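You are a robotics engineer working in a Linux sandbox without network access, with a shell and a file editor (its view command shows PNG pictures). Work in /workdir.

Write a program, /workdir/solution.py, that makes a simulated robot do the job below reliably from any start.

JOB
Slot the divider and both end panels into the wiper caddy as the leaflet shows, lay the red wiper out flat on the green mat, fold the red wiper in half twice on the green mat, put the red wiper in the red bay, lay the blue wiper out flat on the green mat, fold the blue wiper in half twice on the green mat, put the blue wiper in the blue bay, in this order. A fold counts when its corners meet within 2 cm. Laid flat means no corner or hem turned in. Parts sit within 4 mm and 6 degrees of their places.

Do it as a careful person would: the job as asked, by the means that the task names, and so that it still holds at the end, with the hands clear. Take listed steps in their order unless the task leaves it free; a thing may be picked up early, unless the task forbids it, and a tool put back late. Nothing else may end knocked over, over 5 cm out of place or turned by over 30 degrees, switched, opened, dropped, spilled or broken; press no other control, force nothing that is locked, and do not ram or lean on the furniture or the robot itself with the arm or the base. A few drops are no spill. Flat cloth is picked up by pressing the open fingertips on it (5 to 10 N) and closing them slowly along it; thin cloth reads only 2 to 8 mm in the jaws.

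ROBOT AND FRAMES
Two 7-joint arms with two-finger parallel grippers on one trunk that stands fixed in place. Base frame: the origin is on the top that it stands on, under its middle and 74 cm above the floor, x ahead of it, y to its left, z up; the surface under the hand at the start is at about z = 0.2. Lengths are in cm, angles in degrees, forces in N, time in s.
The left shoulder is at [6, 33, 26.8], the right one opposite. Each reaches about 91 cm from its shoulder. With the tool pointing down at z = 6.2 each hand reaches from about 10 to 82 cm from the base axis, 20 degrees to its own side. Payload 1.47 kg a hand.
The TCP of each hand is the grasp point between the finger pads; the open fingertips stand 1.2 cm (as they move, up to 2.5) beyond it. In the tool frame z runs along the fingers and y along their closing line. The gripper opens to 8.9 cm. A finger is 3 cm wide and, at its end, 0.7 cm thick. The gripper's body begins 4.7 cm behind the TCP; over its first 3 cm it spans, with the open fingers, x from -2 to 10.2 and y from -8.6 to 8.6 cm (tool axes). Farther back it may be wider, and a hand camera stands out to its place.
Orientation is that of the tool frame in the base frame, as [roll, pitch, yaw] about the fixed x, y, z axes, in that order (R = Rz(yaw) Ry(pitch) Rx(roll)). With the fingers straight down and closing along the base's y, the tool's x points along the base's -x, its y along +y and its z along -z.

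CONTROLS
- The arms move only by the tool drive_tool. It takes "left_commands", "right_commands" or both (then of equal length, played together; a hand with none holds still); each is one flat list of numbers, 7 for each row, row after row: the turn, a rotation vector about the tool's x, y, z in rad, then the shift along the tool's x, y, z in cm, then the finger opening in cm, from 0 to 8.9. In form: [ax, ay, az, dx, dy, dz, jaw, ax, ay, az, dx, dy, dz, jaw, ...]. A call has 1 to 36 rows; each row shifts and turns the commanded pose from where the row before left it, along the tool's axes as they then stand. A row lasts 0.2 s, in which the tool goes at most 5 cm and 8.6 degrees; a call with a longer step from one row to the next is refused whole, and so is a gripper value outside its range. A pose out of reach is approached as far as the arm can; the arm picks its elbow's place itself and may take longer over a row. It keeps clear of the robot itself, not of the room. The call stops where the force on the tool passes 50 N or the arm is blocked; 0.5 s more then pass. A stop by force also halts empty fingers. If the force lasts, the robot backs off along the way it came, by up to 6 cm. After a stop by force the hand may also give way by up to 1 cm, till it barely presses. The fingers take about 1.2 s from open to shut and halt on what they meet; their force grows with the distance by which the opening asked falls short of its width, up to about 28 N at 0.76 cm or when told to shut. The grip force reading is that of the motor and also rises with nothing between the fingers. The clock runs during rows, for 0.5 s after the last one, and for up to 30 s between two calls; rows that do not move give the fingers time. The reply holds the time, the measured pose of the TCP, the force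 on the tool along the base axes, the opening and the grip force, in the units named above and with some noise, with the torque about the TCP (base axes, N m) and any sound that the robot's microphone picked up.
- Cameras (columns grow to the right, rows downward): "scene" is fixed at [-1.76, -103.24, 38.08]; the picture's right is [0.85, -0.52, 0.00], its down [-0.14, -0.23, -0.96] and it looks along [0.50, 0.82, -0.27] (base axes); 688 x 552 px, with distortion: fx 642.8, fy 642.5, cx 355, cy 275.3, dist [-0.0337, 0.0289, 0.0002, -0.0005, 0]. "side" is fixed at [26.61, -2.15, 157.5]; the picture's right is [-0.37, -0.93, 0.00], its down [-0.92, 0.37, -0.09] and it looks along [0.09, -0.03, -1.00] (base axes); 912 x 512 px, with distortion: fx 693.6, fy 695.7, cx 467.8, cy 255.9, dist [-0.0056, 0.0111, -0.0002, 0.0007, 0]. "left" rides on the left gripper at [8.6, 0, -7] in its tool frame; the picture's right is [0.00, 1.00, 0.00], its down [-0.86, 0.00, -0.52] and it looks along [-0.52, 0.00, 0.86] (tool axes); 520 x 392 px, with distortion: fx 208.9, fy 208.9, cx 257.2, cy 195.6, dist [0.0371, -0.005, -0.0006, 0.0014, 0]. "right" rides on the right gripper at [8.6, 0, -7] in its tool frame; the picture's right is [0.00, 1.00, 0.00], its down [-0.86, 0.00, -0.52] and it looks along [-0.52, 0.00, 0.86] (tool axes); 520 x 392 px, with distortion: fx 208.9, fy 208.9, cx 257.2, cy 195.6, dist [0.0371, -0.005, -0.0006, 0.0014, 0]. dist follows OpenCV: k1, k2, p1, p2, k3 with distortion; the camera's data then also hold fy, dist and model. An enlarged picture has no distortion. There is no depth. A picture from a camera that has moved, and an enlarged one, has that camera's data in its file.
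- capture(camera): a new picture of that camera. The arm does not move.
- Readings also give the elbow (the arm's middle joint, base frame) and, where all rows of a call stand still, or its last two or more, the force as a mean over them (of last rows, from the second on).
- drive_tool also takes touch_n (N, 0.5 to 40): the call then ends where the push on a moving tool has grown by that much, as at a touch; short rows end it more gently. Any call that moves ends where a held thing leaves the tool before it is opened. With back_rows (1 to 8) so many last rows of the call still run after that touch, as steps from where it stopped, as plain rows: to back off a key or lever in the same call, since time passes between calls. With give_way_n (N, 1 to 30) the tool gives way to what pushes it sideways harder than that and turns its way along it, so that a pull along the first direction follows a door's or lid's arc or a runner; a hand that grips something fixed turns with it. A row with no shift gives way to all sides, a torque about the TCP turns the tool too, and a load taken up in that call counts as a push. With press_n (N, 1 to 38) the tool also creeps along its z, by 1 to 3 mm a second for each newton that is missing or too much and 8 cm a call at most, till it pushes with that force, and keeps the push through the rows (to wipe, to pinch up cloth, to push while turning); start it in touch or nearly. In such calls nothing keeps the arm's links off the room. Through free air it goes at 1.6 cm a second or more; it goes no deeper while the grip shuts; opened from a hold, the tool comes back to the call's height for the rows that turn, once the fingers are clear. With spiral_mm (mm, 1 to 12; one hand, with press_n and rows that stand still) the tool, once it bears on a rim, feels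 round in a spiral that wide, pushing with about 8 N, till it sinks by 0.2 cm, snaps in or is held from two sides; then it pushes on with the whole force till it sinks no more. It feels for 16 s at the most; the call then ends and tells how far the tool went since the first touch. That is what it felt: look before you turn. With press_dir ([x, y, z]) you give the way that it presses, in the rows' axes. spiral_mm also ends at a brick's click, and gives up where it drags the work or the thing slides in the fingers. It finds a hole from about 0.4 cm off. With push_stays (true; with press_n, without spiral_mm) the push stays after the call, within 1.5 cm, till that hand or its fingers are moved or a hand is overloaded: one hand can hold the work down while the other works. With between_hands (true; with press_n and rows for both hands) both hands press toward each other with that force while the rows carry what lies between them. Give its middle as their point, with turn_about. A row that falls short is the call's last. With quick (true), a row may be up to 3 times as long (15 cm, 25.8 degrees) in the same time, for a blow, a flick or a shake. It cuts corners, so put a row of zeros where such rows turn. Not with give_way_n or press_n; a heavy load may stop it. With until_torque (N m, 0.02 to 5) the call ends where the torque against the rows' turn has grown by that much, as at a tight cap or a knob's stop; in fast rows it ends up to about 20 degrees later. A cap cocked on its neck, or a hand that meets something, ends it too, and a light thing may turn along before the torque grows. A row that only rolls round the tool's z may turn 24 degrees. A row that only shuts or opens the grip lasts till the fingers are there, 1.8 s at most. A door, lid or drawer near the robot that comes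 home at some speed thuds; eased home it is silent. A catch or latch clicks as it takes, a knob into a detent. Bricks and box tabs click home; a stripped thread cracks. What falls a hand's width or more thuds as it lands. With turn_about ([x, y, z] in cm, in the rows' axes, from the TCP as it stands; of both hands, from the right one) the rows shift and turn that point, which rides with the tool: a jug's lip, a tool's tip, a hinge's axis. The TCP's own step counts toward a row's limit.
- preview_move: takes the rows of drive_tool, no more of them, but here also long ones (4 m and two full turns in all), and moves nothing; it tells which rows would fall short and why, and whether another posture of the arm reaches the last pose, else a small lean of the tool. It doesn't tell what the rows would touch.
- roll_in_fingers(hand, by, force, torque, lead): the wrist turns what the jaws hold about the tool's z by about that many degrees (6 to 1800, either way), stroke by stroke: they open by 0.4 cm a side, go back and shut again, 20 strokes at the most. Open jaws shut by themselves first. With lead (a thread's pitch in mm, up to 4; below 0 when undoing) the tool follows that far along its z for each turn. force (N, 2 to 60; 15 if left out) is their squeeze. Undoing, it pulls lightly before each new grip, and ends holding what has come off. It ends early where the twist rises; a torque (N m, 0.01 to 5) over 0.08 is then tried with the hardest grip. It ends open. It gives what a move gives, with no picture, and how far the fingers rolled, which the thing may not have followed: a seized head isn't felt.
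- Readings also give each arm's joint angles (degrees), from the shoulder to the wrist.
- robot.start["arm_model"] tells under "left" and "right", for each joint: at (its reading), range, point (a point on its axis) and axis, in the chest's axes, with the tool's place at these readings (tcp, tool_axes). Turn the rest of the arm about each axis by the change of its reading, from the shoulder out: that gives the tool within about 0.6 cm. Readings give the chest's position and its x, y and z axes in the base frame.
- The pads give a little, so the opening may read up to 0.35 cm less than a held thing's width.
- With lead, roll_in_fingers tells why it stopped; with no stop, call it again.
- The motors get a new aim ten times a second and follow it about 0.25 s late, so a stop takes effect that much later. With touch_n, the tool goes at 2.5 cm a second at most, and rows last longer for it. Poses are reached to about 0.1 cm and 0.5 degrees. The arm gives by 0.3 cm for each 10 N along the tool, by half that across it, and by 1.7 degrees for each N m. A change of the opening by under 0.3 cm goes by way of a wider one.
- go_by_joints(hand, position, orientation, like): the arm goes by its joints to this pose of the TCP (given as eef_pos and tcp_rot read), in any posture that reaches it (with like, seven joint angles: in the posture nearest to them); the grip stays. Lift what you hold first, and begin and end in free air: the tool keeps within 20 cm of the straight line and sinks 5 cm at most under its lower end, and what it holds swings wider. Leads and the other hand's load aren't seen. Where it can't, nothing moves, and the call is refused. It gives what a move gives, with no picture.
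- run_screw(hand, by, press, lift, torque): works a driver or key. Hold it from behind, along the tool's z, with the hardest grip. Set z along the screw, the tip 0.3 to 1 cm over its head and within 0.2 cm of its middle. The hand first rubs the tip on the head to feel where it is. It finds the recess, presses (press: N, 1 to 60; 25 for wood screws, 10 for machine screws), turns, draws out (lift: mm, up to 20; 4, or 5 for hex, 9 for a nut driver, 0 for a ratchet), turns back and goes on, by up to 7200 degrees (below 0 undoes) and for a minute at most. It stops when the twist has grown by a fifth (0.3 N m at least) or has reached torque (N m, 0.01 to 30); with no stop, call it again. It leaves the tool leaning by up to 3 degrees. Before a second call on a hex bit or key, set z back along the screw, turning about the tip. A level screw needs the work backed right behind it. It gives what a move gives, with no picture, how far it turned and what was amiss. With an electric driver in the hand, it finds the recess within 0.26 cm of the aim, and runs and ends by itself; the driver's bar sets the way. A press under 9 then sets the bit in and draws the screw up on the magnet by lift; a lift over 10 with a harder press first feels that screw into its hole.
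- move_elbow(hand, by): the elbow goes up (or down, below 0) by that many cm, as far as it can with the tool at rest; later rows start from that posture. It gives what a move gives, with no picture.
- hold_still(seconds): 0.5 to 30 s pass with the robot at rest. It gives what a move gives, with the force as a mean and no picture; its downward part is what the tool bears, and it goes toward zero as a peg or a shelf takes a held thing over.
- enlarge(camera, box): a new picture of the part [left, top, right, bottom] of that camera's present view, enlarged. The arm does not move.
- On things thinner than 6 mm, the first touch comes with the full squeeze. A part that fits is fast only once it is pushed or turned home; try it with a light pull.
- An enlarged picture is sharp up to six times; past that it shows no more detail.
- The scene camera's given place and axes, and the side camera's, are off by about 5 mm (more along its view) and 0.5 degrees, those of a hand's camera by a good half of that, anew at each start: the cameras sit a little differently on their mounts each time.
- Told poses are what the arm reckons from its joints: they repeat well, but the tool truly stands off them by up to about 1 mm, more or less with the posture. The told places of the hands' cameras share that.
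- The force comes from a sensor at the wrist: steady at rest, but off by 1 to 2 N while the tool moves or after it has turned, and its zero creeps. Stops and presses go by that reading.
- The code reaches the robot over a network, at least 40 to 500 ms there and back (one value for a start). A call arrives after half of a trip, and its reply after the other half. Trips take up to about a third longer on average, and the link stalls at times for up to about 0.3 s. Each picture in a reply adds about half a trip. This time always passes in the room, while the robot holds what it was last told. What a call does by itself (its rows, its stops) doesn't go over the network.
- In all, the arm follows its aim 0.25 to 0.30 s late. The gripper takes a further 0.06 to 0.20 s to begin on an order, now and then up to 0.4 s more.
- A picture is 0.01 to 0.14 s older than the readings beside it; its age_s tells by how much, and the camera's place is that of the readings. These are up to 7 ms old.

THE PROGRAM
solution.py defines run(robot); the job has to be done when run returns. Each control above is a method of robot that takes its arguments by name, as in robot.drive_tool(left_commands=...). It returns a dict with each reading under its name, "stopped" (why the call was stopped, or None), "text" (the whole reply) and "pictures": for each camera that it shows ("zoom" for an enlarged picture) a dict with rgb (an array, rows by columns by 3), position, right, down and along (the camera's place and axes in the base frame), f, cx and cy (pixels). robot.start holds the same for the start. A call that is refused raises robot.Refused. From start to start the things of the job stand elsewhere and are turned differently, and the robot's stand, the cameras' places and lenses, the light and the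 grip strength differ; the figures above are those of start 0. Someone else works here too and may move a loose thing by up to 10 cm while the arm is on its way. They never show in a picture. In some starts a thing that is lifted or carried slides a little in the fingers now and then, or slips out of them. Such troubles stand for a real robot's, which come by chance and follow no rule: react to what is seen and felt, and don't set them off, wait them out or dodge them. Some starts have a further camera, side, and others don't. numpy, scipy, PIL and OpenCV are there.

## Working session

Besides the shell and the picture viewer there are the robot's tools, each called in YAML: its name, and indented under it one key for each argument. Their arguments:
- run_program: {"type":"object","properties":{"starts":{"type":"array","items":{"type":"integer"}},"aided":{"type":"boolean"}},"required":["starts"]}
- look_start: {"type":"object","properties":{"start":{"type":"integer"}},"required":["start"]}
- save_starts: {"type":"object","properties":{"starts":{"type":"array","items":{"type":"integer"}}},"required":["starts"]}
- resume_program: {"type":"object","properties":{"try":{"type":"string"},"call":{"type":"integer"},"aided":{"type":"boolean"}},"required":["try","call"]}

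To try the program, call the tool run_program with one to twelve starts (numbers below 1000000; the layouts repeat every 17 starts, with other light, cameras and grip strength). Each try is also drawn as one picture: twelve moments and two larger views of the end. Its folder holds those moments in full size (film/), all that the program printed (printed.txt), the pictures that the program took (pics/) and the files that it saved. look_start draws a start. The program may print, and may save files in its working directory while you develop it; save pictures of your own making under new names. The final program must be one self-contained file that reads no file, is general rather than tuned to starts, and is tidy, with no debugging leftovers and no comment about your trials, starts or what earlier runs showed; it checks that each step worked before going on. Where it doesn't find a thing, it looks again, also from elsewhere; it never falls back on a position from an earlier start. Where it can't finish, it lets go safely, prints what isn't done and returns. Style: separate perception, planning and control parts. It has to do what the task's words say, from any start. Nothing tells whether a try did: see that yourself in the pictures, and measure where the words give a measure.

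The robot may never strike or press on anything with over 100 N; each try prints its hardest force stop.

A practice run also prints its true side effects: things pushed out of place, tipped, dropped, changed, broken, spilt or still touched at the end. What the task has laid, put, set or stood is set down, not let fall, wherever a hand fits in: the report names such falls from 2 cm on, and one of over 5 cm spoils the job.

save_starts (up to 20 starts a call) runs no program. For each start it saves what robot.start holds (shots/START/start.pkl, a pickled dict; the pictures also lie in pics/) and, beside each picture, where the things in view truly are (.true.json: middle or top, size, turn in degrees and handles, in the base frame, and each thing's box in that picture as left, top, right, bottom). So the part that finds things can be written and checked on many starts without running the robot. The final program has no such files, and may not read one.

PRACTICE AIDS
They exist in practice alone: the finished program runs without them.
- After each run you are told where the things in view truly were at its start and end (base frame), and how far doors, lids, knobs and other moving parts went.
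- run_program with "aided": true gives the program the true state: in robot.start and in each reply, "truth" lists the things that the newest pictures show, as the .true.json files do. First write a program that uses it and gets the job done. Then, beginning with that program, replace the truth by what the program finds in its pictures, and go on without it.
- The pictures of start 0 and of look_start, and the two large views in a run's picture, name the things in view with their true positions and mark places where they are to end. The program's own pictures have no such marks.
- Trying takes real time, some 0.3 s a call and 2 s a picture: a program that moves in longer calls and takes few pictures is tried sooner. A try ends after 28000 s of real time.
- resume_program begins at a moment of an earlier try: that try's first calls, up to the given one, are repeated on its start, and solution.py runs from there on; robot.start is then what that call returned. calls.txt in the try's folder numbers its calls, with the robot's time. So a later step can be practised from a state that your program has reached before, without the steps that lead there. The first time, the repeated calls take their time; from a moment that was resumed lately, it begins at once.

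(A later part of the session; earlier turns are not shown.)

```bash
cd /workdir; python3 -c "
import pickle,json,glob
for i in range(17):
    s=pickle.load(open(f'shots/{i}/start.pkl','rb'))
    print('==',i,s['left_eef_pos'],s['left_tcp_rot'],s['right_eef_pos'],s['right_tcp_rot'],s['chest position'] if 'chest position' in s else '')
    for c,p in s['pictures'].items(): print('   ',c,p['rgb'].shape,p['position'],p['along'],p['f'])
    seen={}
    for f in glob.glob(f'shots/{i}/pics/*.true.json'):
        d=json.load(open(f))
        for t in (d if isinstance(d,list) else d['things']):
            t={k:v for k,v in t.items() if k!='box'}
            seen[json.dumps(t)]=1
    for k in sorted(seen): print('      ',k)
"
```

```text
== 0 [37.79, 10.21, 33.73] [-180.0, 0.0, -180.0] [41.49, -20.45, 25.72] [180.0, 0.0, -179.9] [-0.01, 0.02, 26.8]
    scene (552, 688, 3) [  -1.76 -103.24   38.08] [ 0.5019  0.8231 -0.2658] 642.8
    right (392, 520, 3) [ 32.87 -20.42  32.78] [ 0.5178  0.0012 -0.8555] 208.9
    left (392, 520, 3) [29.13 10.2  40.8 ] [ 0.5172  0.001  -0.8559] 208.9
    side (512, 912, 3) [ 26.61  -2.15 157.5 ] [ 0.0864 -0.0347 -0.9957] 693.6
       {"name": "blue bay", "top": [50.4, -41.0, 0.6], "size": [17.6, 17.2], "yaw": 90.0}
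       {"name": "blue wiper", "centre": [53.6, 26.9, 1.7], "corners": [[41.1, 30.8, 1.8], [62.9, 21.3, 0.7], [63.9, 26.7, 1.2], [44.2, 37.1, 0.1]], "top_z": 6.1, "own_corners": [[60.3, 21.1, 0.1], [55.9, 27.6, 0.1], [44.2, 37.1, 0.1], [54.5, 22.0, 2.5]], "lies_open": 0.24}
       {"name": "caddy divider", "centre": [24.1, -22.2, 2.7], "size": [17.8, 2.8, 5.0], "yaw": 8.0, "tilt": 0, "foot_top_z": [0.2, 5.2]}
       {"name": "caddy end panel", "centre": [24.2, -4.3, 4.5], "size": [17.8, 2.8, 8.5], "yaw": -141.0, "tilt": 0, "foot_top_z": [0.2, 8.7]}
       {"name": "caddy end panel", "centre": [41.3, -18.9, 4.5], "size": [17.8, 2.8, 8.5], "yaw": -111.0, "tilt": 0, "foot_top_z": [0.2, 8.7]}
       {"name": "green mat", "top": [47.3, -19.0, 0.2], "size": [65.0, 51.6], "yaw": 90.0}
       {"name": "red bay", "top": [32.6, -41.0, 0.6], "size": [17.6, 17.2], "yaw": 90.0}
       {"name": "red wiper", "centre": [25.8, 26.7, 1.8], "corners": [[21.0, 34.7, 0.4], [22.5, 18.9, 1.3], [33.6, 17.7, 0.1], [24.3, 36.8, 0.1]], "top_z": 4.9, "own_corners": [[33.6, 17.7, 0.1], [29.2, 27.1, 0.1], [24.3, 36.8, 0.1], [23.5, 18.6, 0.6]], "lies_open": 0.24}
       {"name": "wiper caddy leaflet", "centre": [61.0, -8.4, 13.5], "size": [42.0, 19.3, 26.5], "yaw": -91.0, "tilt": 0, "foot_top_z": [0.2, 26.7]}
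       {"name": "wiper caddy", "centre": [41.5, -41.0, 3.0], "size": [18.6, 39.0, 5.5], "yaw": -90.0, "tilt": 0, "foot_top_z": [0.2, 5.7]}
== 1 [40.39, 49.78, 28.76] [-180.0, 0.0, 180.0] [39.03, 2.93, 31.54] [180.0, 0.1, -179.8] [0.01, -0.01, 26.8]
    scene (552, 688, 3) [-11.76 117.59  40.47] [ 0.4378 -0.85   -0.2929] 687.7
    right (392, 520, 3) [30.41  2.97 38.59] [ 5.182e-01  8.000e-04 -8.553e-01] 208.9
    left (392, 520, 3) [31.7  49.78 35.85] [ 5.171e-01 -6.000e-04 -8.559e-01] 208.9
    side (512, 912, 3) [ 33.71  58.47 118.09] [-0.0035 -0.2724 -0.9622] 494.4
       {"name": "blue bay", "top": [50.4, -6.0, 0.6], "size": [17.6, 17.2], "yaw": 90.0}
       {"name": "blue hose plug", "centre": [36.2, -29.1, 0.8], "size": [1.6, 1.6, 5.2], "yaw": 0.0, "tilt": 90, "foot_top_z": [-0.2, 1.7]}
       {"name": "blue wiper", "centre": [57.4, 59.4, 1.3], "corners": [[46.8, 68.7, 1.1], [64.3, 50.2, 0.5], [64.9, 64.2, 0.3], [51.5, 72.2, 0.1]], "top_z": 5.5, "own_corners": [[60.5, 51.7, 0.1], [59.1, 59.2, 0.1], [51.5, 72.2, 0.1], [64.9, 64.2, 0.3]], "lies_open": 0.29}
       {"name": "caddy divider", "centre": [33.5, 17.5, 2.7], "size": [17.8, 2.8, 5.0], "yaw": -90.0, "tilt": 0, "foot_top_z": [0.2, 5.2]}
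       {"name": "caddy end panel", "centre": [24.4, 17.2, 4.5], "size": [17.8, 2.8, 8.5], "yaw": -65.0, "tilt": 0, "foot_top_z": [0.2, 8.7]}
       {"name": "caddy end panel", "centre": [39.8, 21.9, 4.5], "size": [17.8, 2.8, 8.5], "yaw": -101.0, "tilt": 0, "foot_top_z": [0.2, 8.7]}
       {"name": "green mat", "top": [47.2, 16.0, 0.2], "size": [65.0, 51.6], "yaw": 90.0}
       {"name": "red bay", "top": [32.6, -6.0, 0.6], "size": [17.6, 17.2], "yaw": 90.0}
       {"name": "red hose plug", "centre": [24.2, -23.6, 0.8], "size": [1.6, 1.6, 5.2], "yaw": 0.0, "tilt": 90, "foot_top_z": [-0.2, 1.7]}
       {"name": "red hose plug", "centre": [32.2, -23.6, 0.8], "size": [1.6, 1.6, 5.2], "yaw": 0.0, "tilt": 90, "foot_top_z": [-0.2, 1.7]}
       {"name": "red wiper", "centre": [26.6, 66.8, 1.5], "corners": [[17.2, 69.7, 1.0], [19.9, 58.9, 1.7], [33.6, 58.0, 0.1], [30.9, 72.4, 1.5]], "top_z": 6.7, "own_corners": [[33.6, 58.0, 0.1], [30.1, 69.7, 0.1], [23.1, 75.2, 0.1], [26.1, 56.8, 0.1]], "lies_open": 0.31}
       {"name": "wiper caddy leaflet", "centre": [61.2, 27.1, 13.5], "size": [42.0, 19.3, 26.5], "yaw": -86.0, "tilt": 0, "foot_top_z": [0.2, 26.7]}
       {"name": "wiper caddy", "centre": [41.5, -6.0, 3.0], "size": [18.6, 39.0, 5.5], "yaw": -90.0, "tilt": 0, "foot_top_z": [0.2, 5.7]}
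== 2 [34.75, 43.28, 34.21] [179.9, -0.1, 179.8] [50.86, 0.81, 29.1] [-180.0, 0.0, 180.0] [-0.01, -0.01, 26.79]
    scene (552, 688, 3) [-12.62 107.08  45.96] [ 0.4317 -0.834  -0.3437] 673.6
    right (392, 520, 3) [42.22  0.76 36.13] [ 5.180e-01 -1.000e-04 -8.555e-01] 208.9
    left (392, 520, 3) [26.19 43.29 41.27] [ 0.5165 -0.0011 -0.8563] 208.9
    side (512, 912, 3) [ 19.97   7.11 122.01] [ 0.1073  0.0251 -0.9939] 585.6
       {"name": "blue bay", "top": [50.4, -16.0, 0.6], "size": [17.6, 17.2], "yaw": 90.0}
       {"name": "blue wiper", "centre": [48.6, 58.7, 1.7], "corners": [[36.7, 63.3, 0.7], [58.3, 53.1, 0.8], [59.0, 58.2, 2.2], [41.6, 69.6, 0.1]], "top_z": 5.5, "own_corners": [[55.7, 53.1, 0.1], [51.6, 59.7, 0.1], [41.6, 69.6, 0.1], [43.7, 51.8, 0.1]], "lies_open": 0.27}
       {"name": "caddy divider", "centre": [33.1, 14.1, 2.7], "size": [17.8, 2.8, 5.0], "yaw": -89.0, "tilt": 0, "foot_top_z": [0.2, 5.2]}
       {"name": "caddy end panel", "centre": [22.1, 10.6, 4.5], "size": [17.8, 2.8, 8.5], "yaw": -141.0, "tilt": 0, "foot_top_z": [0.2, 8.7]}
       {"name": "caddy end panel", "centre": [42.9, 12.2, 4.5], "size": [17.8, 2.8, 8.5], "yaw": 126.0, "tilt": 0, "foot_top_z": [0.2, 8.7]}
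       {"name": "green mat", "top": [47.3, 6.0, 0.2], "size": [65.0, 51.6], "yaw": 90.0}
       {"name": "red bay", "top": [32.6, -16.0, 0.6], "size": [17.6, 17.2], "yaw": 90.0}
       {"name": "red wiper", "centre": [24.7, 58.3, 1.9], "corners": [[19.0, 51.0, 1.1], [26.5, 47.4, 0.1], [31.0, 63.0, 2.0], [23.4, 65.9, 1.1]], "top_z": 6.9, "own_corners": [[26.5, 47.4, 0.1], [28.6, 57.8, 0.1], [28.3, 65.0, 0.1], [19.0, 51.0, 1.1]], "lies_open": 0.22}
       {"name": "wiper caddy leaflet", "centre": [61.6, 16.7, 13.5], "size": [42.0, 19.3, 26.5], "yaw": -88.0, "tilt": 0, "foot_top_z": [0.2, 26.7]}
       {"name": "wiper caddy", "centre": [41.5, -16.0, 3.0], "size": [18.6, 39.0, 5.5], "yaw": -90.0, "tilt": 0, "foot_top_z": [0.2, 5.7]}
== 3 [45.93, 19.86, 29.16] [-179.9, 0.0, 179.9] [45.43, -19.07, 26.4] [180.0, 0.0, -179.9] [-0.0, -0.0, 26.81]
    scene (552, 688, 3) [-6.91 91.6  53.03] [ 0.3307 -0.8633 -0.3813] 648.2
    right (392, 520, 3) [ 36.74 -19.04  33.41] [ 0.5176  0.0033 -0.8555] 208.9
    left (392, 520, 3) [37.28 19.84 36.21] [ 5.174e-01  8.000e-04 -8.557e-01] 208.9
    side (512, 912, 3) [-10.03 -13.68 117.06] [ 0.2945  0.0692 -0.9531] 611.9
       {"name": "blue bay", "top": [50.4, -36.0, 0.6], "size": [17.6, 17.2], "yaw": 90.0}
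       {"name": "blue wiper", "centre": [49.8, 26.6, 2.3], "corners": [[43.1, 27.2, 3.4], [57.6, 19.6, 1.7], [58.4, 24.5, 3.7], [39.9, 36.8, 0.4]], "top_z": 5.8, "own_corners": [[55.6, 20.0, 0.1], [50.6, 27.8, 0.1], [39.9, 36.8, 0.4], [52.4, 22.9, 4.0]], "lies_open": 0.19}
       {"name": "caddy divider", "centre": [32.6, -12.7, 2.7], "size": [17.8, 2.8, 5.0], "yaw": -108.0, "tilt": 0, "foot_top_z": [0.2, 5.2]}
       {"name": "caddy end panel", "centre": [14.8, -17.3, 4.3], "size": [17.8, 2.8, 8.5], "yaw": -69.0, "tilt": 0, "foot_top_z": [0.0, 8.5]}
       {"name": "caddy end panel", "centre": [46.4, -9.1, 4.5], "size": [17.8, 2.8, 8.5], "yaw": -79.0, "tilt": 0, "foot_top_z": [0.2, 8.7]}
       {"name": "green mat", "top": [47.3, -14.0, 0.2], "size": [65.0, 51.6], "yaw": 90.0}
       {"name": "red bay", "top": [32.6, -36.0, 0.6], "size": [17.6, 17.2], "yaw": 90.0}
       {"name": "red wiper", "centre": [24.8, 32.2, 1.8], "corners": [[18.8, 37.1, 1.5], [21.4, 25.1, 2.3], [33.2, 26.5, 1.5], [26.5, 39.6, 1.0]], "top_z": 7.2, "own_corners": [[31.3, 23.4, 0.1], [29.3, 35.7, 0.1], [24.4, 39.7, 0.5], [21.5, 26.3, 0.1]], "lies_open": 0.22}
       {"name": "wiper caddy leaflet", "centre": [63.1, -2.0, 13.5], "size": [42.0, 19.3, 26.5], "yaw": -89.0, "tilt": 0, "foot_top_z": [0.2, 26.7]}
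       {"name": "wiper caddy", "centre": [41.5, -36.0, 3.0], "size": [18.6, 39.0, 5.5], "yaw": -90.0, "tilt": 0, "foot_top_z": [0.2, 5.7]}
== 4 [44.33, 35.99, 25.08] [180.0, 0.0, -179.9] [37.56, -11.22, 32.88] [180.0, 0.0, -180.0] [-0.01, 0.0, 26.8]
    scene (552, 688, 3) [ 11.53 -89.52  56.25] [ 0.3185  0.8049 -0.5007] 637.6
    right (392, 520, 3) [ 28.86 -11.21  39.93] [ 0.5162 -0.0014 -0.8565] 208.9
    left (392, 520, 3) [35.7  35.94 32.16] [ 5.149e-01 -1.000e-04 -8.573e-01] 208.9
    side (512, 912, 3) [ 8.42 86.7  69.25] [ 0.2498 -0.7584 -0.602 ] 599.3
       {"name": "blue bay", "top": [45.4, -31.0, 0.6], "size": [17.6, 17.2], "yaw": 90.0}
       {"name": "blue wiper", "centre": [49.2, 39.0, 1.7], "corners": [[37.2, 41.5, 0.3], [60.8, 38.3, 1.1], [60.8, 38.3, 1.1], [40.3, 47.1, 0.1]], "top_z": 4.8, "own_corners": [[57.4, 37.2, 0.1], [50.4, 41.9, 0.1], [40.3, 47.1, 0.1], [49.8, 33.3, 3.4]], "lies_open": 0.21}
       {"name": "caddy divider", "centre": [26.9, -6.1, 2.7], "size": [17.8, 2.8, 5.0], "yaw": -80.0, "tilt": 0, "foot_top_z": [0.2, 5.2]}
       {"name": "caddy end panel", "centre": [33.7, 2.2, 4.5], "size": [17.8, 2.8, 8.5], "yaw": -95.0, "tilt": 0, "foot_top_z": [0.2, 8.7]}
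       {"name": "caddy end panel", "centre": [41.9, -5.1, 4.5], "size": [17.8, 2.8, 8.5], "yaw": -85.0, "tilt": 0, "foot_top_z": [0.2, 8.7]}
       {"name": "green mat", "top": [42.3, -9.0, 0.2], "size": [65.0, 51.6], "yaw": 90.0}
       {"name": "red bay", "top": [27.6, -31.0, 0.6], "size": [17.6, 17.2], "yaw": 90.0}
       {"name": "red wiper", "centre": [25.4, 42.4, 2.4], "corners": [[21.2, 49.1, 2.2], [29.9, 32.9, 0.1], [32.7, 35.4, 1.2], [25.5, 51.0, 0.1]], "top_z": 7.0, "own_corners": [[29.9, 32.9, 0.1], [28.5, 42.2, 0.1], [25.5, 51.0, 0.1], [27.3, 38.0, 2.9]], "lies_open": 0.16}
       {"name": "wiper caddy leaflet", "centre": [56.9, 1.8, 13.5], "size": [42.0, 19.3, 26.5], "yaw": -94.0, "tilt": 0, "foot_top_z": [0.2, 26.7]}
       {"name": "wiper caddy", "centre": [36.5, -31.0, 3.0], "size": [18.6, 39.0, 5.5], "yaw": -90.0, "tilt": 0, "foot_top_z": [0.2, 5.7]}
== 5 [34.74, 17.93, 32.95] [180.0, 0.0, 179.9] [44.85, -11.25, 26.36] [180.0, 0.1, 180.0] [-0.01, 0.0, 26.79]
    scene (552, 688, 3) [ 3.45 91.9  56.44] [ 0.3507 -0.8232 -0.4465] 664.0
    right (392, 520, 3) [ 36.16 -11.26  33.38] [ 0.5197  0.0012 -0.8543] 208.9
    left (392, 520, 3) [26.11 17.9  40.01] [ 0.5175  0.0009 -0.8557] 208.9
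    side (512, 912, 3) [ 58.93   0.27 155.09] [-0.1372  0.0154 -0.9904] 693.6
       {"name": "blue bay", "top": [50.4, -31.0, 0.6], "size": [17.6, 17.2], "yaw": 90.0}
       {"name": "blue wiper", "centre": [47.9, 37.7, 1.7], "corners": [[41.7, 49.3, 0.1], [40.0, 30.9, 0.1], [57.5, 31.6, 1.3], [57.7, 37.1, 1.4]], "top_z": 5.5, "own_corners": [[53.6, 32.9, 0.1], [49.3, 39.5, 0.1], [41.7, 49.3, 0.1], [40.0, 30.9, 0.1]], "lies_open": 0.27}
       {"name": "caddy divider", "centre": [46.7, -6.4, 2.7], "size": [17.8, 2.8, 5.0], "yaw": 87.0, "tilt": 0, "foot_top_z": [0.2, 5.2]}
       {"name": "caddy end panel", "centre": [28.5, -9.9, 4.5], "size": [17.8, 2.8, 8.5], "yaw": 96.0, "tilt": 0, "foot_top_z": [0.2, 8.7]}
       {"name": "caddy end panel", "centre": [38.1, -8.2, 4.5], "size": [17.8, 2.8, 8.5], "yaw": -63.0, "tilt": 0, "foot_top_z": [0.2, 8.7]}
       {"name": "green mat", "top": [47.3, -9.0, 0.2], "size": [65.0, 51.6], "yaw": 90.0}
       {"name": "red bay", "top": [32.6, -31.0, 0.6], "size": [17.6, 17.2], "yaw": 90.0}
       {"name": "red wiper", "centre": [25.2, 35.0, 2.0], "corners": [[21.8, 42.4, 1.8], [29.1, 24.6, 0.5], [32.1, 27.1, 1.0], [27.5, 42.6, 0.1]], "top_z": 7.2, "own_corners": [[29.1, 24.6, 0.5], [30.3, 35.7, 0.1], [27.5, 42.6, 0.1], [19.1, 31.7, 1.4]], "lies_open": 0.2}
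       {"name": "wiper caddy leaflet", "centre": [62.7, 1.3, 13.5], "size": [42.0, 19.3, 26.5], "yaw": -88.0, "tilt": 0, "foot_top_z": [0.2, 26.7]}
       {"name": "wiper caddy", "centre": [41.5, -31.0, 3.0], "size": [18.6, 39.0, 5.5], "yaw": -90.0, "tilt": 0, "foot_top_z": [0.2, 5.7]}
== 6 [39.68, 47.72, 31.58] [180.0, -0.1, 179.9] [53.29, 1.98, 26.34] [-180.0, 0.0, -180.0] [-0.01, 0.01, 26.81]
    scene (552, 688, 3) [-33.95 141.14  69.92] [ 0.4008 -0.8268 -0.3947] 719.6
    right (392, 520, 3) [44.65  2.03 33.4 ] [ 0.5177  0.0014 -0.8556] 208.9
    left (392, 520, 3) [31.03 47.73 38.67] [ 5.161e-01  7.000e-04 -8.566e-01] 208.9
    side (512, 912, 3) [ 41.06   6.17 123.84] [-0.0724  0.0289 -0.997 ] 433.1
       {"name": "blue bay", "top": [45.4, -11.0, 0.6], "size": [17.6, 17.2], "yaw": 90.0}
       {"name": "blue wiper", "centre": [46.6, 60.1, 1.7], "corners": [[36.7, 69.6, 0.7], [54.1, 50.4, 1.4], [54.2, 51.7, 1.8], [42.0, 73.2, 0.1]], "top_z": 5.2, "own_corners": [[51.1, 51.1, 0.1], [48.9, 59.4, 0.1], [42.0, 73.2, 0.1], [52.5, 61.0, 0.1]], "lies_open": 0.24}
       {"name": "caddy divider", "centre": [26.6, 11.4, 2.7], "size": [17.8, 2.8, 5.0], "yaw": -62.0, "tilt": 0, "foot_top_z": [0.2, 5.2]}
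       {"name": "caddy end panel", "centre": [39.5, 19.4, 4.5], "size": [17.8, 2.8, 8.5], "yaw": -97.0, "tilt": 0, "foot_top_z": [0.2, 8.7]}
       {"name": "caddy end panel", "centre": [9.3, 13.3, 4.4], "size": [17.8, 2.8, 8.5], "yaw": 1.0, "tilt": 1, "foot_top_z": [0.0, 8.7]}
       {"name": "green mat", "top": [42.3, 11.0, 0.2], "size": [65.0, 51.6], "yaw": 90.0}
       {"name": "red bay", "top": [27.6, -11.0, 0.6], "size": [17.6, 17.2], "yaw": 90.0}
       {"name": "red wiper", "centre": [19.0, 59.4, 1.9], "corners": [[17.4, 67.0, 3.4], [14.1, 52.5, 1.9], [23.8, 51.1, 1.0], [22.7, 67.1, 0.5]], "top_z": 6.9, "own_corners": [[20.7, 49.0, 0.1], [24.4, 58.6, 0.1], [22.7, 67.1, 0.5], [15.8, 51.3, 0.4]], "lies_open": 0.21}
       {"name": "wiper caddy leaflet", "centre": [57.0, 21.9, 13.5], "size": [42.0, 19.3, 26.5], "yaw": -87.0, "tilt": 0, "foot_top_z": [0.2, 26.7]}
       {"name": "wiper caddy", "centre": [36.5, -11.0, 3.0], "size": [18.6, 39.0, 5.5], "yaw": -90.0, "tilt": 0, "foot_top_z": [0.2, 5.7]}
== 7 [46.21, -1.63, 28.61] [-180.0, 0.0, -180.0] [39.64, -42.32, 30.82] [180.0, 0.0, -180.0] [-0.01, -0.01, 26.79]
    scene (552, 688, 3) [ -42.77 -126.79   60.37] [ 0.5982  0.7184 -0.355 ] 719.6
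    right (392, 520, 3) [ 31.01 -42.25  37.85] [ 5.162e-01 -7.000e-04 -8.564e-01] 208.9
    left (392, 520, 3) [37.54 -1.66 35.7 ] [ 0.5166 -0.0017 -0.8562] 208.9
    side (512, 912, 3) [ -2.61   5.6  113.37] [ 0.3222 -0.1979 -0.9257] 627.4
       {"name": "blue bay", "top": [45.4, -51.0, 0.6], "size": [17.6, 17.2], "yaw": 90.0}
       {"name": "blue hose plug", "centre": [31.2, -74.1, 0.8], "size": [1.6, 1.6, 5.2], "yaw": 0.0, "tilt": 90, "foot_top_z": [-0.2, 1.7]}
       {"name": "blue wiper", "centre": [47.9, 16.2, 1.6], "corners": [[37.0, 23.6, 0.9], [55.1, 9.0, 0.1], [58.0, 10.1, 2.3], [42.8, 28.9, 0.1]], "top_z": 5.1, "own_corners": [[55.1, 9.0, 0.1], [49.9, 16.0, 0.1], [42.8, 28.9, 0.1], [40.2, 9.3, 0.1]], "lies_open": 0.3}
< truncated lines 117-149 >
...": [0.2, 5.2]}
       {"name": "caddy end panel", "centre": [17.9, -23.1, 4.5], "size": [17.8, 2.8, 8.5], "yaw": -80.0, "tilt": 0, "foot_top_z": [0.2, 8.7]}
       {"name": "caddy end panel", "centre": [40.8, -19.0, 4.5], "size": [17.8, 2.8, 8.5], "yaw": 63.0, "tilt": 0, "foot_top_z": [0.2, 8.7]}
       {"name": "green mat", "top": [42.3, -29.0, 0.2], "size": [65.0, 51.6], "yaw": 90.0}
       {"name": "red bay", "top": [27.6, -51.0, 0.6], "size": [17.6, 17.2], "yaw": 90.0}
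       {"name": "red hose plug", "centre": [27.2, -68.6, 0.8], "size": [1.6, 1.6, 5.2], "yaw": 0.0, "tilt": 90, "foot_top_z": [-0.2, 1.7]}
       {"name": "red wiper", "centre": [24.9, 21.8, 2.3], "corners": [[20.3, 27.8, 2.0], [30.1, 11.8, 0.1], [32.0, 15.2, 0.6], [23.3, 30.2, 0.1]], "top_z": 7.0, "own_corners": [[30.1, 11.8, 0.1], [27.6, 23.7, 0.1], [23.3, 30.2, 0.1], [25.2, 15.1, 0.7]], "lies_open": 0.18}
       {"name": "wiper caddy leaflet", "centre": [58.4, -18.0, 13.5], "size": [42.0, 19.3, 26.5], "yaw": -90.0, "tilt": 0, "foot_top_z": [0.2, 26.7]}
       {"name": "wiper caddy", "centre": [36.5, -51.0, 3.0], "size": [18.6, 39.0, 5.5], "yaw": -90.0, "tilt": 0, "foot_top_z": [0.2, 5.7]}
== 10 [37.81, 9.96, 31.44] [180.0, -0.1, 179.9] [43.87, -23.97, 30.64] [-180.0, -0.1, 180.0] [-0.0, 0.0, 26.81]
    scene (552, 688, 3) [ -27.05 -131.38   50.67] [ 0.5799  0.759  -0.296 ] 719.6
    right (392, 520, 3) [ 35.19 -23.92  37.7 ] [ 5.147e-01 -8.000e-04 -8.574e-01] 208.9
    left (392, 520, 3) [29.16  9.89 38.54] [ 0.5147 -0.0014 -0.8574] 208.9
    side (512, 912, 3) [ -7.75 -21.64 149.3 ] [ 0.2703  0.055  -0.9612] 693.6
       {"name": "blue bay", "top": [50.4, -46.0, 0.6], "size": [17.6, 17.2], "yaw": 90.0}
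       {"name": "blue wiper", "centre": [51.5, 23.1, 1.4], "corners": [[39.9, 30.6, 1.0], [58.7, 16.3, 0.1], [61.9, 20.9, 1.4], [45.7, 35.2, 0.1]], "top_z": 4.6, "own_corners": [[58.7, 16.3, 0.1], [54.4, 22.8, 0.1], [45.7, 35.2, 0.1], [47.5, 17.0, 0.7]], "lies_open": 0.29}
       {"name": "caddy divider", "centre": [36.5, -18.0, 2.7], "size": [17.8, 2.8, 5.0], "yaw": 92.0, "tilt": 0, "foot_top_z": [0.2, 5.2]}
       {"name": "caddy end panel", "centre": [26.8, -19.4, 4.5], "size": [17.8, 2.8, 8.5], "yaw": -109.0, "tilt": 0, "foot_top_z": [0.2, 8.7]}
       {"name": "caddy end panel", "centre": [45.8, -22.2, 4.5], "size": [17.8, 2.8, 8.5], "yaw": 66.0, "tilt": 0, "foot_top_z": [0.2, 8.7]}
       {"name": "green mat", "top": [47.3, -24.0, 0.2], "size": [65.0, 51.6], "yaw": 90.0}
       {"name": "red bay", "top": [32.6, -46.0, 0.6], "size": [17.6, 17.2], "yaw": 90.0}
       {"name": "red wiper", "centre": [24.8, 23.6, 1.9], "corners": [[18.2, 29.6, 0.4], [32.4, 15.6, 0.1], [33.7, 19.1, 0.7], [20.4, 32.9, 0.1]], "top_z": 7.0, "own_corners": [[32.4, 15.6, 0.1], [27.7, 26.2, 0.1], [20.4, 32.9, 0.1], [26.6, 17.5, 0.2]], "lies_open": 0.21}
       {"name": "wiper caddy leaflet", "centre": [63.4, -13.0, 13.5], "size": [42.0, 19.3, 26.5], "yaw": -90.0, "tilt": 0, "foot_top_z": [0.2, 26.7]}
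       {"name": "wiper caddy", "centre": [41.5, -46.0, 3.0], "size": [18.6, 39.0, 5.5], "yaw": -90.0, "tilt": 0, "foot_top_z": [0.2, 5.7]}
== 11 [38.58, 6.7, 30.97] [180.0, 0.0, 180.0] [38.0, -26.35, 34.6] [179.9, 0.0, -179.9] [-0.01, -0.01, 26.8]
    scene (552, 688, 3) [   4.81 -107.7    54.56] [ 0.4072  0.796  -0.4478] 654.2
    right (392, 520, 3) [ 29.36 -26.33  41.62] [ 0.5175  0.0037 -0.8557] 208.9
    left (392, 520, 3) [29.93  6.66 38.03] [ 0.5166  0.0023 -0.8562] 208.9
    side (512, 912, 3) [ -8.18 -14.06 115.26] [ 0.3174  0.018  -0.9481] 693.6
       {"name": "blue bay", "top": [50.4, -46.0, 0.6], "size": [17.6, 17.2], "yaw": 90.0}
       {"name": "blue wiper", "centre": [54.8, 27.0, 1.7], "corners": [[42.3, 31.2, 2.0], [64.0, 22.4, 1.0], [64.9, 28.1, 2.8], [46.2, 36.8, 0.1]], "top_z": 5.8, "own_corners": [[63.1, 22.2, 0.1], [55.3, 26.7, 0.1], [46.2, 36.8, 0.1], [56.9, 24.2, 4.2]], "lies_open": 0.21}
       {"name": "caddy divider", "centre": [32.2, -20.9, 2.7], "size": [17.8, 2.8, 5.0], "yaw": -77.0, "tilt": 0, "foot_top_z": [0.2, 5.2]}
       {"name": "caddy end panel", "centre": [20.3, -15.9, 4.4], "size": [17.8, 2.8, 8.5], "yaw": 120.0, "tilt": 2, "foot_top_z": [0.0, 8.9]}
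       {"name": "caddy end panel", "centre": [40.6, -15.9, 4.5], "size": [17.8, 2.8, 8.5], "yaw": 100.0, "tilt": 0, "foot_top_z": [0.2, 8.7]}
       {"name": "green mat", "top": [47.3, -24.0, 0.2], "size": [65.0, 51.6], "yaw": 90.0}
       {"name": "red bay", "top": [32.6, -46.0, 0.6], "size": [17.6, 17.2], "yaw": 90.0}
       {"name": "red wiper", "centre": [23.0, 23.9, 1.7], "corners": [[17.9, 16.7, 2.3], [29.7, 15.2, 0.1], [26.1, 30.5, 1.4], [18.4, 30.5, 1.2]], "top_z": 6.1, "own_corners": [[29.7, 15.2, 0.1], [29.2, 25.6, 0.1], [21.9, 32.5, 0.1], [24.1, 16.0, 0.1]], "lies_open": 0.24}
       {"name": "wiper caddy leaflet", "centre": [63.1, -12.5, 13.5], "size": [42.0, 19.3, 26.5], "yaw": -91.0, "tilt": 0, "foot_top_z": [0.2, 26.7]}
       {"name": "wiper caddy", "centre": [41.5, -46.0, 3.0], "size": [18.6, 39.0, 5.5], "yaw": -90.0, "tilt": 0, "foot_top_z": [0.2, 5.7]}
== 12 [36.05, 35.35, 32.44] [-180.0, 0.0, -179.9] [38.91, -4.3, 31.66] [180.0, 0.0, 180.0] [-0.01, -0.0, 26.79]
    scene (552, 688, 3) [ 37.14 107.28  41.98] [-0.0028 -0.9482 -0.3178] 719.6
    right (392, 520, 3) [30.24 -4.27 38.7 ] [ 0.5175  0.0012 -0.8557] 208.9
    left (392, 520, 3) [27.41 35.29 39.52] [ 0.5181  0.0015 -0.8554] 208.9
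    side (512, 912, 3) [  4.24 -82.2   55.06] [ 0.4478  0.7479 -0.49  ] 693.6
       {"name": "blue bay", "top": [50.4, -26.0, 0.6], "size": [17.6, 17.2], "yaw": 90.0}
       {"name": "blue wiper", "centre": [55.4, 47.7, 1.6], "corners": [[43.8, 54.5, 0.8], [57.3, 41.2, 0.1], [64.6, 41.3, 1.8], [50.8, 57.8, 0.1]], "top_z": 4.8, "own_corners": [[62.7, 41.0, 0.1], [55.3, 46.1, 0.1], [50.8, 57.8, 0.1], [58.5, 55.6, 0.1]], "lies_open": 0.26}
       {"name": "caddy divider", "centre": [10.2, -6.7, 2.5], "size": [17.8, 2.8, 5.0], "yaw": 75.0, "tilt": 0, "foot_top_z": [0.0, 5.0]}
       {"name": "caddy end panel", "centre": [30.2, 3.1, 4.5], "size": [17.8, 2.8, 8.5], "yaw": 78.0, "tilt": 0, "foot_top_z": [0.2, 8.7]}
       {"name": "caddy end panel", "centre": [42.8, 2.0, 4.5], "size": [17.8, 2.8, 8.5], "yaw": -108.0, "tilt": 0, "foot_top_z": [0.2, 8.7]}
       {"name": "green mat", "top": [47.3, -4.0, 0.2], "size": [65.0, 51.6], "yaw": 90.0}
       {"name": "red bay", "top": [32.6, -26.0, 0.6], "size": [17.6, 17.2], "yaw": 90.0}
       {"name": "red wiper", "centre": [27.8, 40.0, 2.0], "corners": [[23.6, 46.2, 1.7], [27.3, 31.8, 0.7], [34.8, 34.1, 0.9], [27.8, 48.3, 0.1]], "top_z": 5.8, "own_corners": [[32.9, 30.8, 0.1], [32.4, 41.0, 0.1], [27.8, 48.3, 0.1], [28.5, 31.5, 1.0]], "lies_open": 0.19}
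       {"name": "wiper caddy leaflet", "centre": [62.8, 7.1, 13.5], "size": [42.0, 19.3, 26.5], "yaw": -87.0, "tilt": 0, "foot_top_z": [0.2, 26.7]}
       {"name": "wiper caddy", "centre": [41.5, -26.0, 3.0], "size": [18.6, 39.0, 5.5], "yaw": -90.0, "tilt": 0, "foot_top_z": [0.2, 5.7]}
== 13 [37.17, 12.28, 31.84] [179.9, -0.1, -179.9] [39.52, -24.07, 28.18] [-179.9, 0.1, -179.7] [0.01, 0.0, 26.8]
    scene (552, 688, 3) [   6.07 -106.27   52.26] [ 0.3862  0.819  -0.4244] 656.8
    right (392, 520, 3) [ 30.9  -24.08  35.19] [ 0.5184  0.0012 -0.8551] 208.9
    left (392, 520, 3) [28.52 12.3  38.89] [ 0.5159  0.0009 -0.8566] 208.9
    side (512, 912, 3) [ 58.74  19.08 155.52] [-0.1263 -0.2112 -0.9692] 675.7
       {"name": "blue bay", "top": [50.4, -41.0, 0.6], "size": [17.6, 17.2], "yaw": 90.0}
       {"name": "blue wiper", "centre": [51.0, 30.5, 1.6], "corners": [[43.9, 41.3, 1.2], [56.9, 21.1, 0.3], [59.8, 25.0, 1.7], [49.4, 43.8, 0.1]], "top_z": 6.1, "own_corners": [[53.9, 23.8, 0.1], [52.4, 30.8, 0.1], [49.4, 43.8, 0.1], [48.9, 27.7, 5.7]], "lies_open": 0.22}
       {"name": "caddy divider", "centre": [30.0, -14.8, 2.7], "size": [17.8, 2.8, 5.0], "yaw": -59.0, "tilt": 0, "foot_top_z": [0.2, 5.2]}
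       {"name": "caddy end panel", "centre": [15.7, -15.3, 4.3], "size": [17.8, 2.8, 8.5], "yaw": -69.0, "tilt": 0, "foot_top_z": [0.0, 8.5]}
       {"name": "caddy end panel", "centre": [43.6, -18.2, 4.5], "size": [17.8, 2.8, 8.5], "yaw": -58.0, "tilt": 0, "foot_top_z": [0.2, 8.7]}
       {"name": "green mat", "top": [47.3, -19.0, 0.2], "size": [65.0, 51.6], "yaw": 90.0}
       {"name": "red bay", "top": [32.6, -41.0, 0.6], "size": [17.6, 17.2], "yaw": 90.0}
       {"name": "red hose plug", "centre": [32.2, -58.6, 0.8], "size": [1.6, 1.6, 5.2], "yaw": 0.0, "tilt": 90, "foot_top_z": [-0.2, 1.7]}
       {"name": "red wiper", "centre": [23.5, 27.7, 1.9], "corners": [[17.6, 32.7, 3.5], [24.1, 19.1, 1.2], [32.8, 23.8, 1.1], [21.9, 35.6, 0.2]], "top_z": 7.2, "own_corners": [[31.8, 20.2, 0.1], [28.6, 28.7, 0.1], [21.9, 35.6, 0.2], [25.2, 19.2, 0.4]], "lies_open": 0.21}
       {"name": "wiper caddy leaflet", "centre": [62.8, -8.8, 13.5], "size": [42.0, 19.3, 26.5], "yaw": -89.0, "tilt": 0, "foot_top_z": [0.2, 26.7]}
       {"name": "wiper caddy", "centre": [41.5, -41.0, 3.0], "size": [18.6, 39.0, 5.5], "yaw": -90.0, "tilt": 0, "foot_top_z": [0.2, 5.7]}
== 14 [37.68, 10.7, 34.47] [-180.0, 0.0, 180.0] [40.39, -28.38, 35.16] [179.6, 0.0, 179.8] [0.0, 0.02, 26.79]
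    scene (552, 688, 3) [ 7.66 85.81 46.59] [ 0.3162 -0.8881 -0.3337] 719.6
    right (392, 520, 3) [ 31.8  -28.44  42.2 ] [ 0.5163  0.0045 -0.8564] 208.9
    left (392, 520, 3) [29.07 10.73 41.55] [ 5.173e-01  1.000e-04 -8.558e-01] 208.9
    side (512, 912, 3) [ -3.02 -27.84 116.16] [ 0.291   0.1132 -0.95  ] 693.6
       {"name": "blue bay", "top": [50.4, -46.0, 0.6], "size": [17.6, 17.2], "yaw": 90.0}
       {"name": "blue wiper", "centre": [56.1, 22.1, 1.6], "corners": [[44.5, 28.2, 1.5], [63.5, 14.5, 0.2], [66.9, 18.0, 0.1], [49.2, 33.8, 0.1]], "top_z": 5.4, "own_corners": [[63.5, 14.5, 0.2], [58.9, 21.6, 0.1], [49.2, 33.8, 0.1], [56.0, 18.0, 2.8]], "lies_open": 0.25}
       {"name": "caddy divider", "centre": [34.5, -25.3, 2.7], "size": [17.8, 2.8, 5.0], "yaw": 81.0, "tilt": 0, "foot_top_z": [0.2, 5.2]}
       {"name": "caddy end panel", "centre": [20.4, -16.2, 4.4], "size": [17.8, 2.8, 8.5], "yaw": 27.0, "tilt": 1, "foot_top_z": [0.0, 8.9]}
       {"name": "caddy end panel", "centre": [48.0, -15.7, 4.5], "size": [17.8, 2.8, 8.5], "yaw": -100.0, "tilt": 0, "foot_top_z": [0.2, 8.7]}
       {"name": "green mat", "top": [47.3, -24.0, 0.2], "size": [65.0, 51.6], "yaw": 90.0}
       {"name": "red bay", "top": [32.6, -46.0, 0.6], "size": [17.6, 17.2], "yaw": 90.0}
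       {"name": "red wiper", "centre": [25.6, 23.3, 1.8], "corners": [[19.8, 30.8, 0.2], [23.0, 14.1, 1.4], [34.0, 16.9, 0.7], [23.1, 33.1, 0.1]], "top_z": 6.1, "own_corners": [[32.1, 13.6, 0.1], [29.0, 25.7, 0.1], [23.1, 33.1, 0.1], [23.0, 14.1, 1.4]], "lies_open": 0.23}
       {"name": "wiper caddy leaflet", "centre": [63.5, -12.3, 13.5], "size": [42.0, 19.3, 26.5], "yaw": -91.0, "tilt": 0, "foot_top_z": [0.2, 26.7]}
       {"name": "wiper caddy", "centre": [41.5, -46.0, 3.0], "size": [18.6, 39.0, 5.5], "yaw": -90.0, "tilt": 0, "foot_top_z": [0.2, 5.7]}
== 15 [38.32, 25.92, 31.61] [-180.0, 0.2, -179.8] [44.73, -11.92, 26.88] [-180.0, 0.0, 180.0] [-0.01, -0.0, 26.79]
    scene (552, 688, 3) [-4.85 96.44 44.49] [ 0.4515 -0.8361 -0.3117] 719.6
    right (392, 520, 3) [ 36.14 -11.87  33.88] [ 0.5168 -0.0015 -0.8561] 208.9
    left (392, 520, 3) [29.65 25.92 38.63] [ 0.5198  0.0012 -0.8542] 208.9
    side (512, 912, 3) [  2.71  -3.89 118.5 ] [ 0.2054  0.0446 -0.9777] 641.3
       {"name": "blue bay", "top": [50.4, -31.0, 0.6], "size": [17.6, 17.2], "yaw": 90.0}
       {"name": "blue wiper", "centre": [50.4, 33.9, 1.8], "corners": [[37.2, 38.4, 0.3], [59.0, 27.4, 2.9], [56.3, 40.3, 0.6], [40.0, 42.8, 0.1]], "top_z": 6.4, "own_corners": [[58.5, 27.3, 0.1], [52.8, 33.8, 0.1], [40.0, 42.8, 0.1], [56.3, 40.3, 0.6]], "lies_open": 0.28}
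       {"name": "caddy divider", "centre": [24.9, -3.0, 2.7], "size": [17.8, 2.8, 5.0], "yaw": 51.0, "tilt": 0, "foot_top_z": [0.2, 5.2]}
       {"name": "caddy end panel", "centre": [21.7, -16.8, 4.5], "size": [17.8, 2.8, 8.5], "yaw": -168.0, "tilt": 0, "foot_top_z": [0.2, 8.7]}
       {"name": "caddy end panel", "centre": [42.9, -10.2, 4.5], "size": [17.8, 2.8, 8.5], "yaw": 36.0, "tilt": 0, "foot_top_z": [0.2, 8.7]}
       {"name": "green mat", "top": [47.3, -9.0, 0.2], "size": [65.0, 51.6], "yaw": 90.0}
       {"name": "red bay", "top": [32.6, -31.0, 0.6], "size": [17.6, 17.2], "yaw": 90.0}
       {"name": "red wiper", "centre": [30.6, 40.6, 2.0], "corners": [[25.4, 43.7, 2.7], [28.4, 32.5, 0.6], [37.8, 33.5, 0.7], [32.0, 49.7, 0.1]], "top_z": 6.4, "own_corners": [[35.1, 30.8, 0.1], [32.9, 40.9, 0.1], [32.0, 49.7, 0.1], [28.4, 32.5, 0.6]], "lies_open": 0.2}
       {"name": "wiper caddy leaflet", "centre": [63.0, 3.0, 13.5], "size": [42.0, 19.3, 26.5], "yaw": -90.0, "tilt": 0, "foot_top_z": [0.2, 26.7]}
       {"name": "wiper caddy", "centre": [41.5, -31.0, 3.0], "size": [18.6, 39.0, 5.5], "yaw": -90.0, "tilt": 0, "foot_top_z": [0.2, 5.7]}
== 16 [36.85, 13.26, 31.28] [-180.0, 0.0, -180.0] [43.37, -16.11, 28.42] [180.0, 0.0, 180.0] [0.0, -0.01, 26.8]
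    scene (552, 688, 3) [10.49 94.75 44.86] [ 0.2996 -0.898  -0.3223] 719.6
    right (392, 520, 3) [ 34.8  -16.15  35.49] [ 0.5165  0.0015 -0.8563] 208.9
    left (392, 520, 3) [28.27 13.31 38.34] [ 0.517  0.002 -0.856] 208.9
    side (512, 912, 3) [ -1.44 -15.23 114.53] [ 0.272   0.1185 -0.955 ] 691.1
       {"name": "blue bay", "top": [50.4, -36.0, 0.6], "size": [17.6, 17.2], "yaw": 90.0}
       {"name": "blue wiper", "centre": [52.1, 36.6, 1.7], "corners": [[46.2, 34.7, 1.1], [59.4, 27.5, 0.1], [59.0, 40.0, 3.0], [46.5, 48.7, 0.7]], "top_z": 5.5, "own_corners": [[55.4, 28.7, 0.1], [54.0, 36.6, 0.1], [46.5, 48.7, 0.7], [59.0, 40.0, 3.0]], "lies_open": 0.26}
       {"name": "caddy divider", "centre": [38.7, -3.8, 2.7], "size": [17.8, 2.8, 5.0], "yaw": -78.0, "tilt": 0, "foot_top_z": [0.2, 5.2]}
       {"name": "caddy end panel", "centre": [25.4, -15.9, 4.5], "size": [17.8, 2.8, 8.5], "yaw": -90.0, "tilt": 0, "foot_top_z": [0.2, 8.7]}
       {"name": "caddy end panel", "centre": [40.1, -21.2, 4.5], "size": [17.8, 2.8, 8.5], "yaw": -1.0, "tilt": 0, "foot_top_z": [0.2, 8.7]}
       {"name": "green mat", "top": [47.3, -14.0, 0.2], "size": [65.0, 51.6], "yaw": 90.0}
       {"name": "red bay", "top": [32.6, -36.0, 0.6], "size": [17.6, 17.2], "yaw": 90.0}
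       {"name": "red wiper", "centre": [28.6, 33.9, 2.2], "corners": [[22.9, 39.1, 1.2], [34.9, 24.5, 0.1], [36.5, 29.3, 0.1], [25.6, 42.6, 0.1]], "top_z": 7.2, "own_corners": [[34.9, 24.5, 0.1], [30.6, 37.2, 0.1], [25.6, 42.6, 0.1], [31.2, 30.5, 2.5]], "lies_open": 0.17}
       {"name": "wiper caddy leaflet", "centre": [63.4, -3.0, 13.5], "size": [42.0, 19.3, 26.5], "yaw": -90.0, "tilt": 0, "foot_top_z": [0.2, 26.7]}
       {"name": "wiper caddy", "centre": [41.5, -36.0, 3.0], "size": [18.6, 39.0, 5.5], "yaw": -90.0, "tilt": 0, "foot_top_z": [0.2, 5.7]}
```

```bash
cd /workdir; mkdir -p tools v; cat > tools/common.py <<'E'
import pickle,json,glob,numpy as np,cv2
def truth(i):
    seen={}
    for f in glob.glob(f'/workdir/shots/{i}/pics/*.true.json'):
        for t in json.load(open(f))['things']:
            t={k:v for k,v in t.items() if k!='box'}
            seen[json.dumps(t)]=t
    return list(seen.values())
def start(i): return pickle.load(open(f'/workdir/shots/{i}/start.pkl','rb'))
def sheet(ims,cols,path,w=None):
    if w: ims=[cv2.resize(m,(w,int(m.shape[0]*w/m.shape[1])),interpolation=cv2.INTER_AREA if w<m.shape[1] else cv2.INTER_CUBIC) for m in ims]
    H=max(m.shape[0] for m in ims);W=max(m.shape[1] for m in ims)
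    rows=(len(ims)+cols-1)//cols
    out=np.zeros((rows*H,cols*W,3),np.uint8)
    for k,m in enumerate(ims):
        if m.ndim==2: m=np.dstack([m]*3)
        out[k//cols*H:k//cols*H+m.shape[0],k%cols*W:k%cols*W+m.shape[1]]=m
    cv2.imwrite(path,out[...,::-1])
E
python3 -c "
import sys; sys.path.insert(0,'tools')
from common import *
for i in range(17):
    T=truth(i); g=lambda n:[t for t in T if t['name']==n]
    c=g('wiper caddy')[0]['centre']; 
    f=lambda t:'(%.0f,%.0f,%d)'%(t['centre'][0],t['centre'][1],t.get('yaw',0))
    print(i,'caddy',c[:2],'mat',g('green mat')[0]['top'][:2],'leaf',f(g('wiper caddy leaflet')[0]),'div',f(g('caddy divider')[0]),'ends',*[f(t) for t in g('caddy end panel')],'red',f(g('red wiper')[0]),'blue',f(g('blue wiper')[0]), list(start(i)['pictures']))
sheet([start(i)['pictures']['side']['rgb'] for i in range(1,9)],2,'v/a.png',w=800)
sheet([start(i)['pictures']['scene']['rgb'] for i in range(1,7)],3,'v/b.png',w=600)
"
```

```text
0 caddy [41.5, -41.0] mat [47.3, -19.0] leaf (61,-8,-91) div (24,-22,8) ends (24,-4,-141) (41,-19,-111) red (26,27,0) blue (54,27,0) ['scene', 'right', 'left', 'side']
1 caddy [41.5, -6.0] mat [47.2, 16.0] leaf (61,27,-86) div (34,18,-90) ends (24,17,-65) (40,22,-101) red (27,67,0) blue (57,59,0) ['scene', 'right', 'left', 'side']
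2 caddy [41.5, -16.0] mat [47.3, 6.0] leaf (62,17,-88) div (33,14,-89) ends (22,11,-141) (43,12,126) red (25,58,0) blue (49,59,0) ['scene', 'right', 'left', 'side']
3 caddy [41.5, -36.0] mat [47.3, -14.0] leaf (63,-2,-89) div (33,-13,-108) ends (15,-17,-69) (46,-9,-79) red (25,32,0) blue (50,27,0) ['scene', 'right', 'left', 'side']
4 caddy [36.5, -31.0] mat [42.3, -9.0] leaf (57,2,-94) div (27,-6,-80) ends (34,2,-95) (42,-5,-85) red (25,42,0) blue (49,39,0) ['scene', 'right', 'left', 'side']
5 caddy [41.5, -31.0] mat [47.3, -9.0] leaf (63,1,-88) div (47,-6,87) ends (28,-10,96) (38,-8,-63) red (25,35,0) blue (48,38,0) ['scene', 'right', 'left', 'side']
6 caddy [36.5, -11.0] mat [42.3, 11.0] leaf (57,22,-87) div (27,11,-62) ends (9,13,1) (40,19,-97) red (19,59,0) blue (47,60,0) ['scene', 'right', 'left', 'side']
7 caddy [36.5, -51.0] mat [42.3, -29.0] leaf (58,-18,-90) div (27,-26,-86) ends (22,-24,-87) (38,-22,-103) red (19,16,0) blue (48,16,0) ['scene', 'right', 'left', 'side']
8 caddy [41.5, -36.0] mat [47.3, -14.0] leaf (63,-3,-90) div (33,-12,-91) ends (21,-15,-45) (44,-19,36) red (27,30,0) blue (46,36,0) ['scene', 'right', 'left', 'side']
9 caddy [36.5, -51.0] mat [42.3, -29.0] leaf (58,-18,-90) div (27,-29,110) ends (18,-23,-80) (41,-19,63) red (25,22,0) blue (50,15,0) ['scene', 'right', 'left', 'side']
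10 caddy [41.5, -46.0] mat [47.3, -24.0] leaf (63,-13,-90) div (36,-18,92) ends (27,-19,-109) (46,-22,66) red (25,24,0) blue (52,23,0) ['scene', 'right', 'left', 'side']
11 caddy [41.5, -46.0] mat [47.3, -24.0] leaf (63,-12,-91) div (32,-21,-77) ends (20,-16,120) (41,-16,100) red (23,24,0) blue (55,27,0) ['scene', 'right', 'left', 'side']
12 caddy [41.5, -26.0] mat [47.3, -4.0] leaf (63,7,-87) div (10,-7,75) ends (30,3,78) (43,2,-108) red (28,40,0) blue (55,48,0) ['scene', 'right', 'left', 'side']
13 caddy [41.5, -41.0] mat [47.3, -19.0] leaf (63,-9,-89) div (30,-15,-59) ends (16,-15,-69) (44,-18,-58) red (24,28,0) blue (51,30,0) ['scene', 'right', 'left', 'side']
14 caddy [41.5, -46.0] mat [47.3, -24.0] leaf (64,-12,-91) div (34,-25,81) ends (20,-16,27) (48,-16,-100) red (26,23,0) blue (56,22,0) ['scene', 'right', 'left', 'side']
15 caddy [41.5, -31.0] mat [47.3, -9.0] leaf (63,3,-90) div (25,-3,51) ends (22,-17,-168) (43,-10,36) red (31,41,0) blue (50,34,0) ['scene', 'right', 'left', 'side']
16 caddy [41.5, -36.0] mat [47.3, -14.0] leaf (63,-3,-90) div (39,-4,-78) ends (25,-16,-90) (40,-21,-1) red (29,34,0) blue (52,37,0) ['scene', 'right', 'left', 'side']
```

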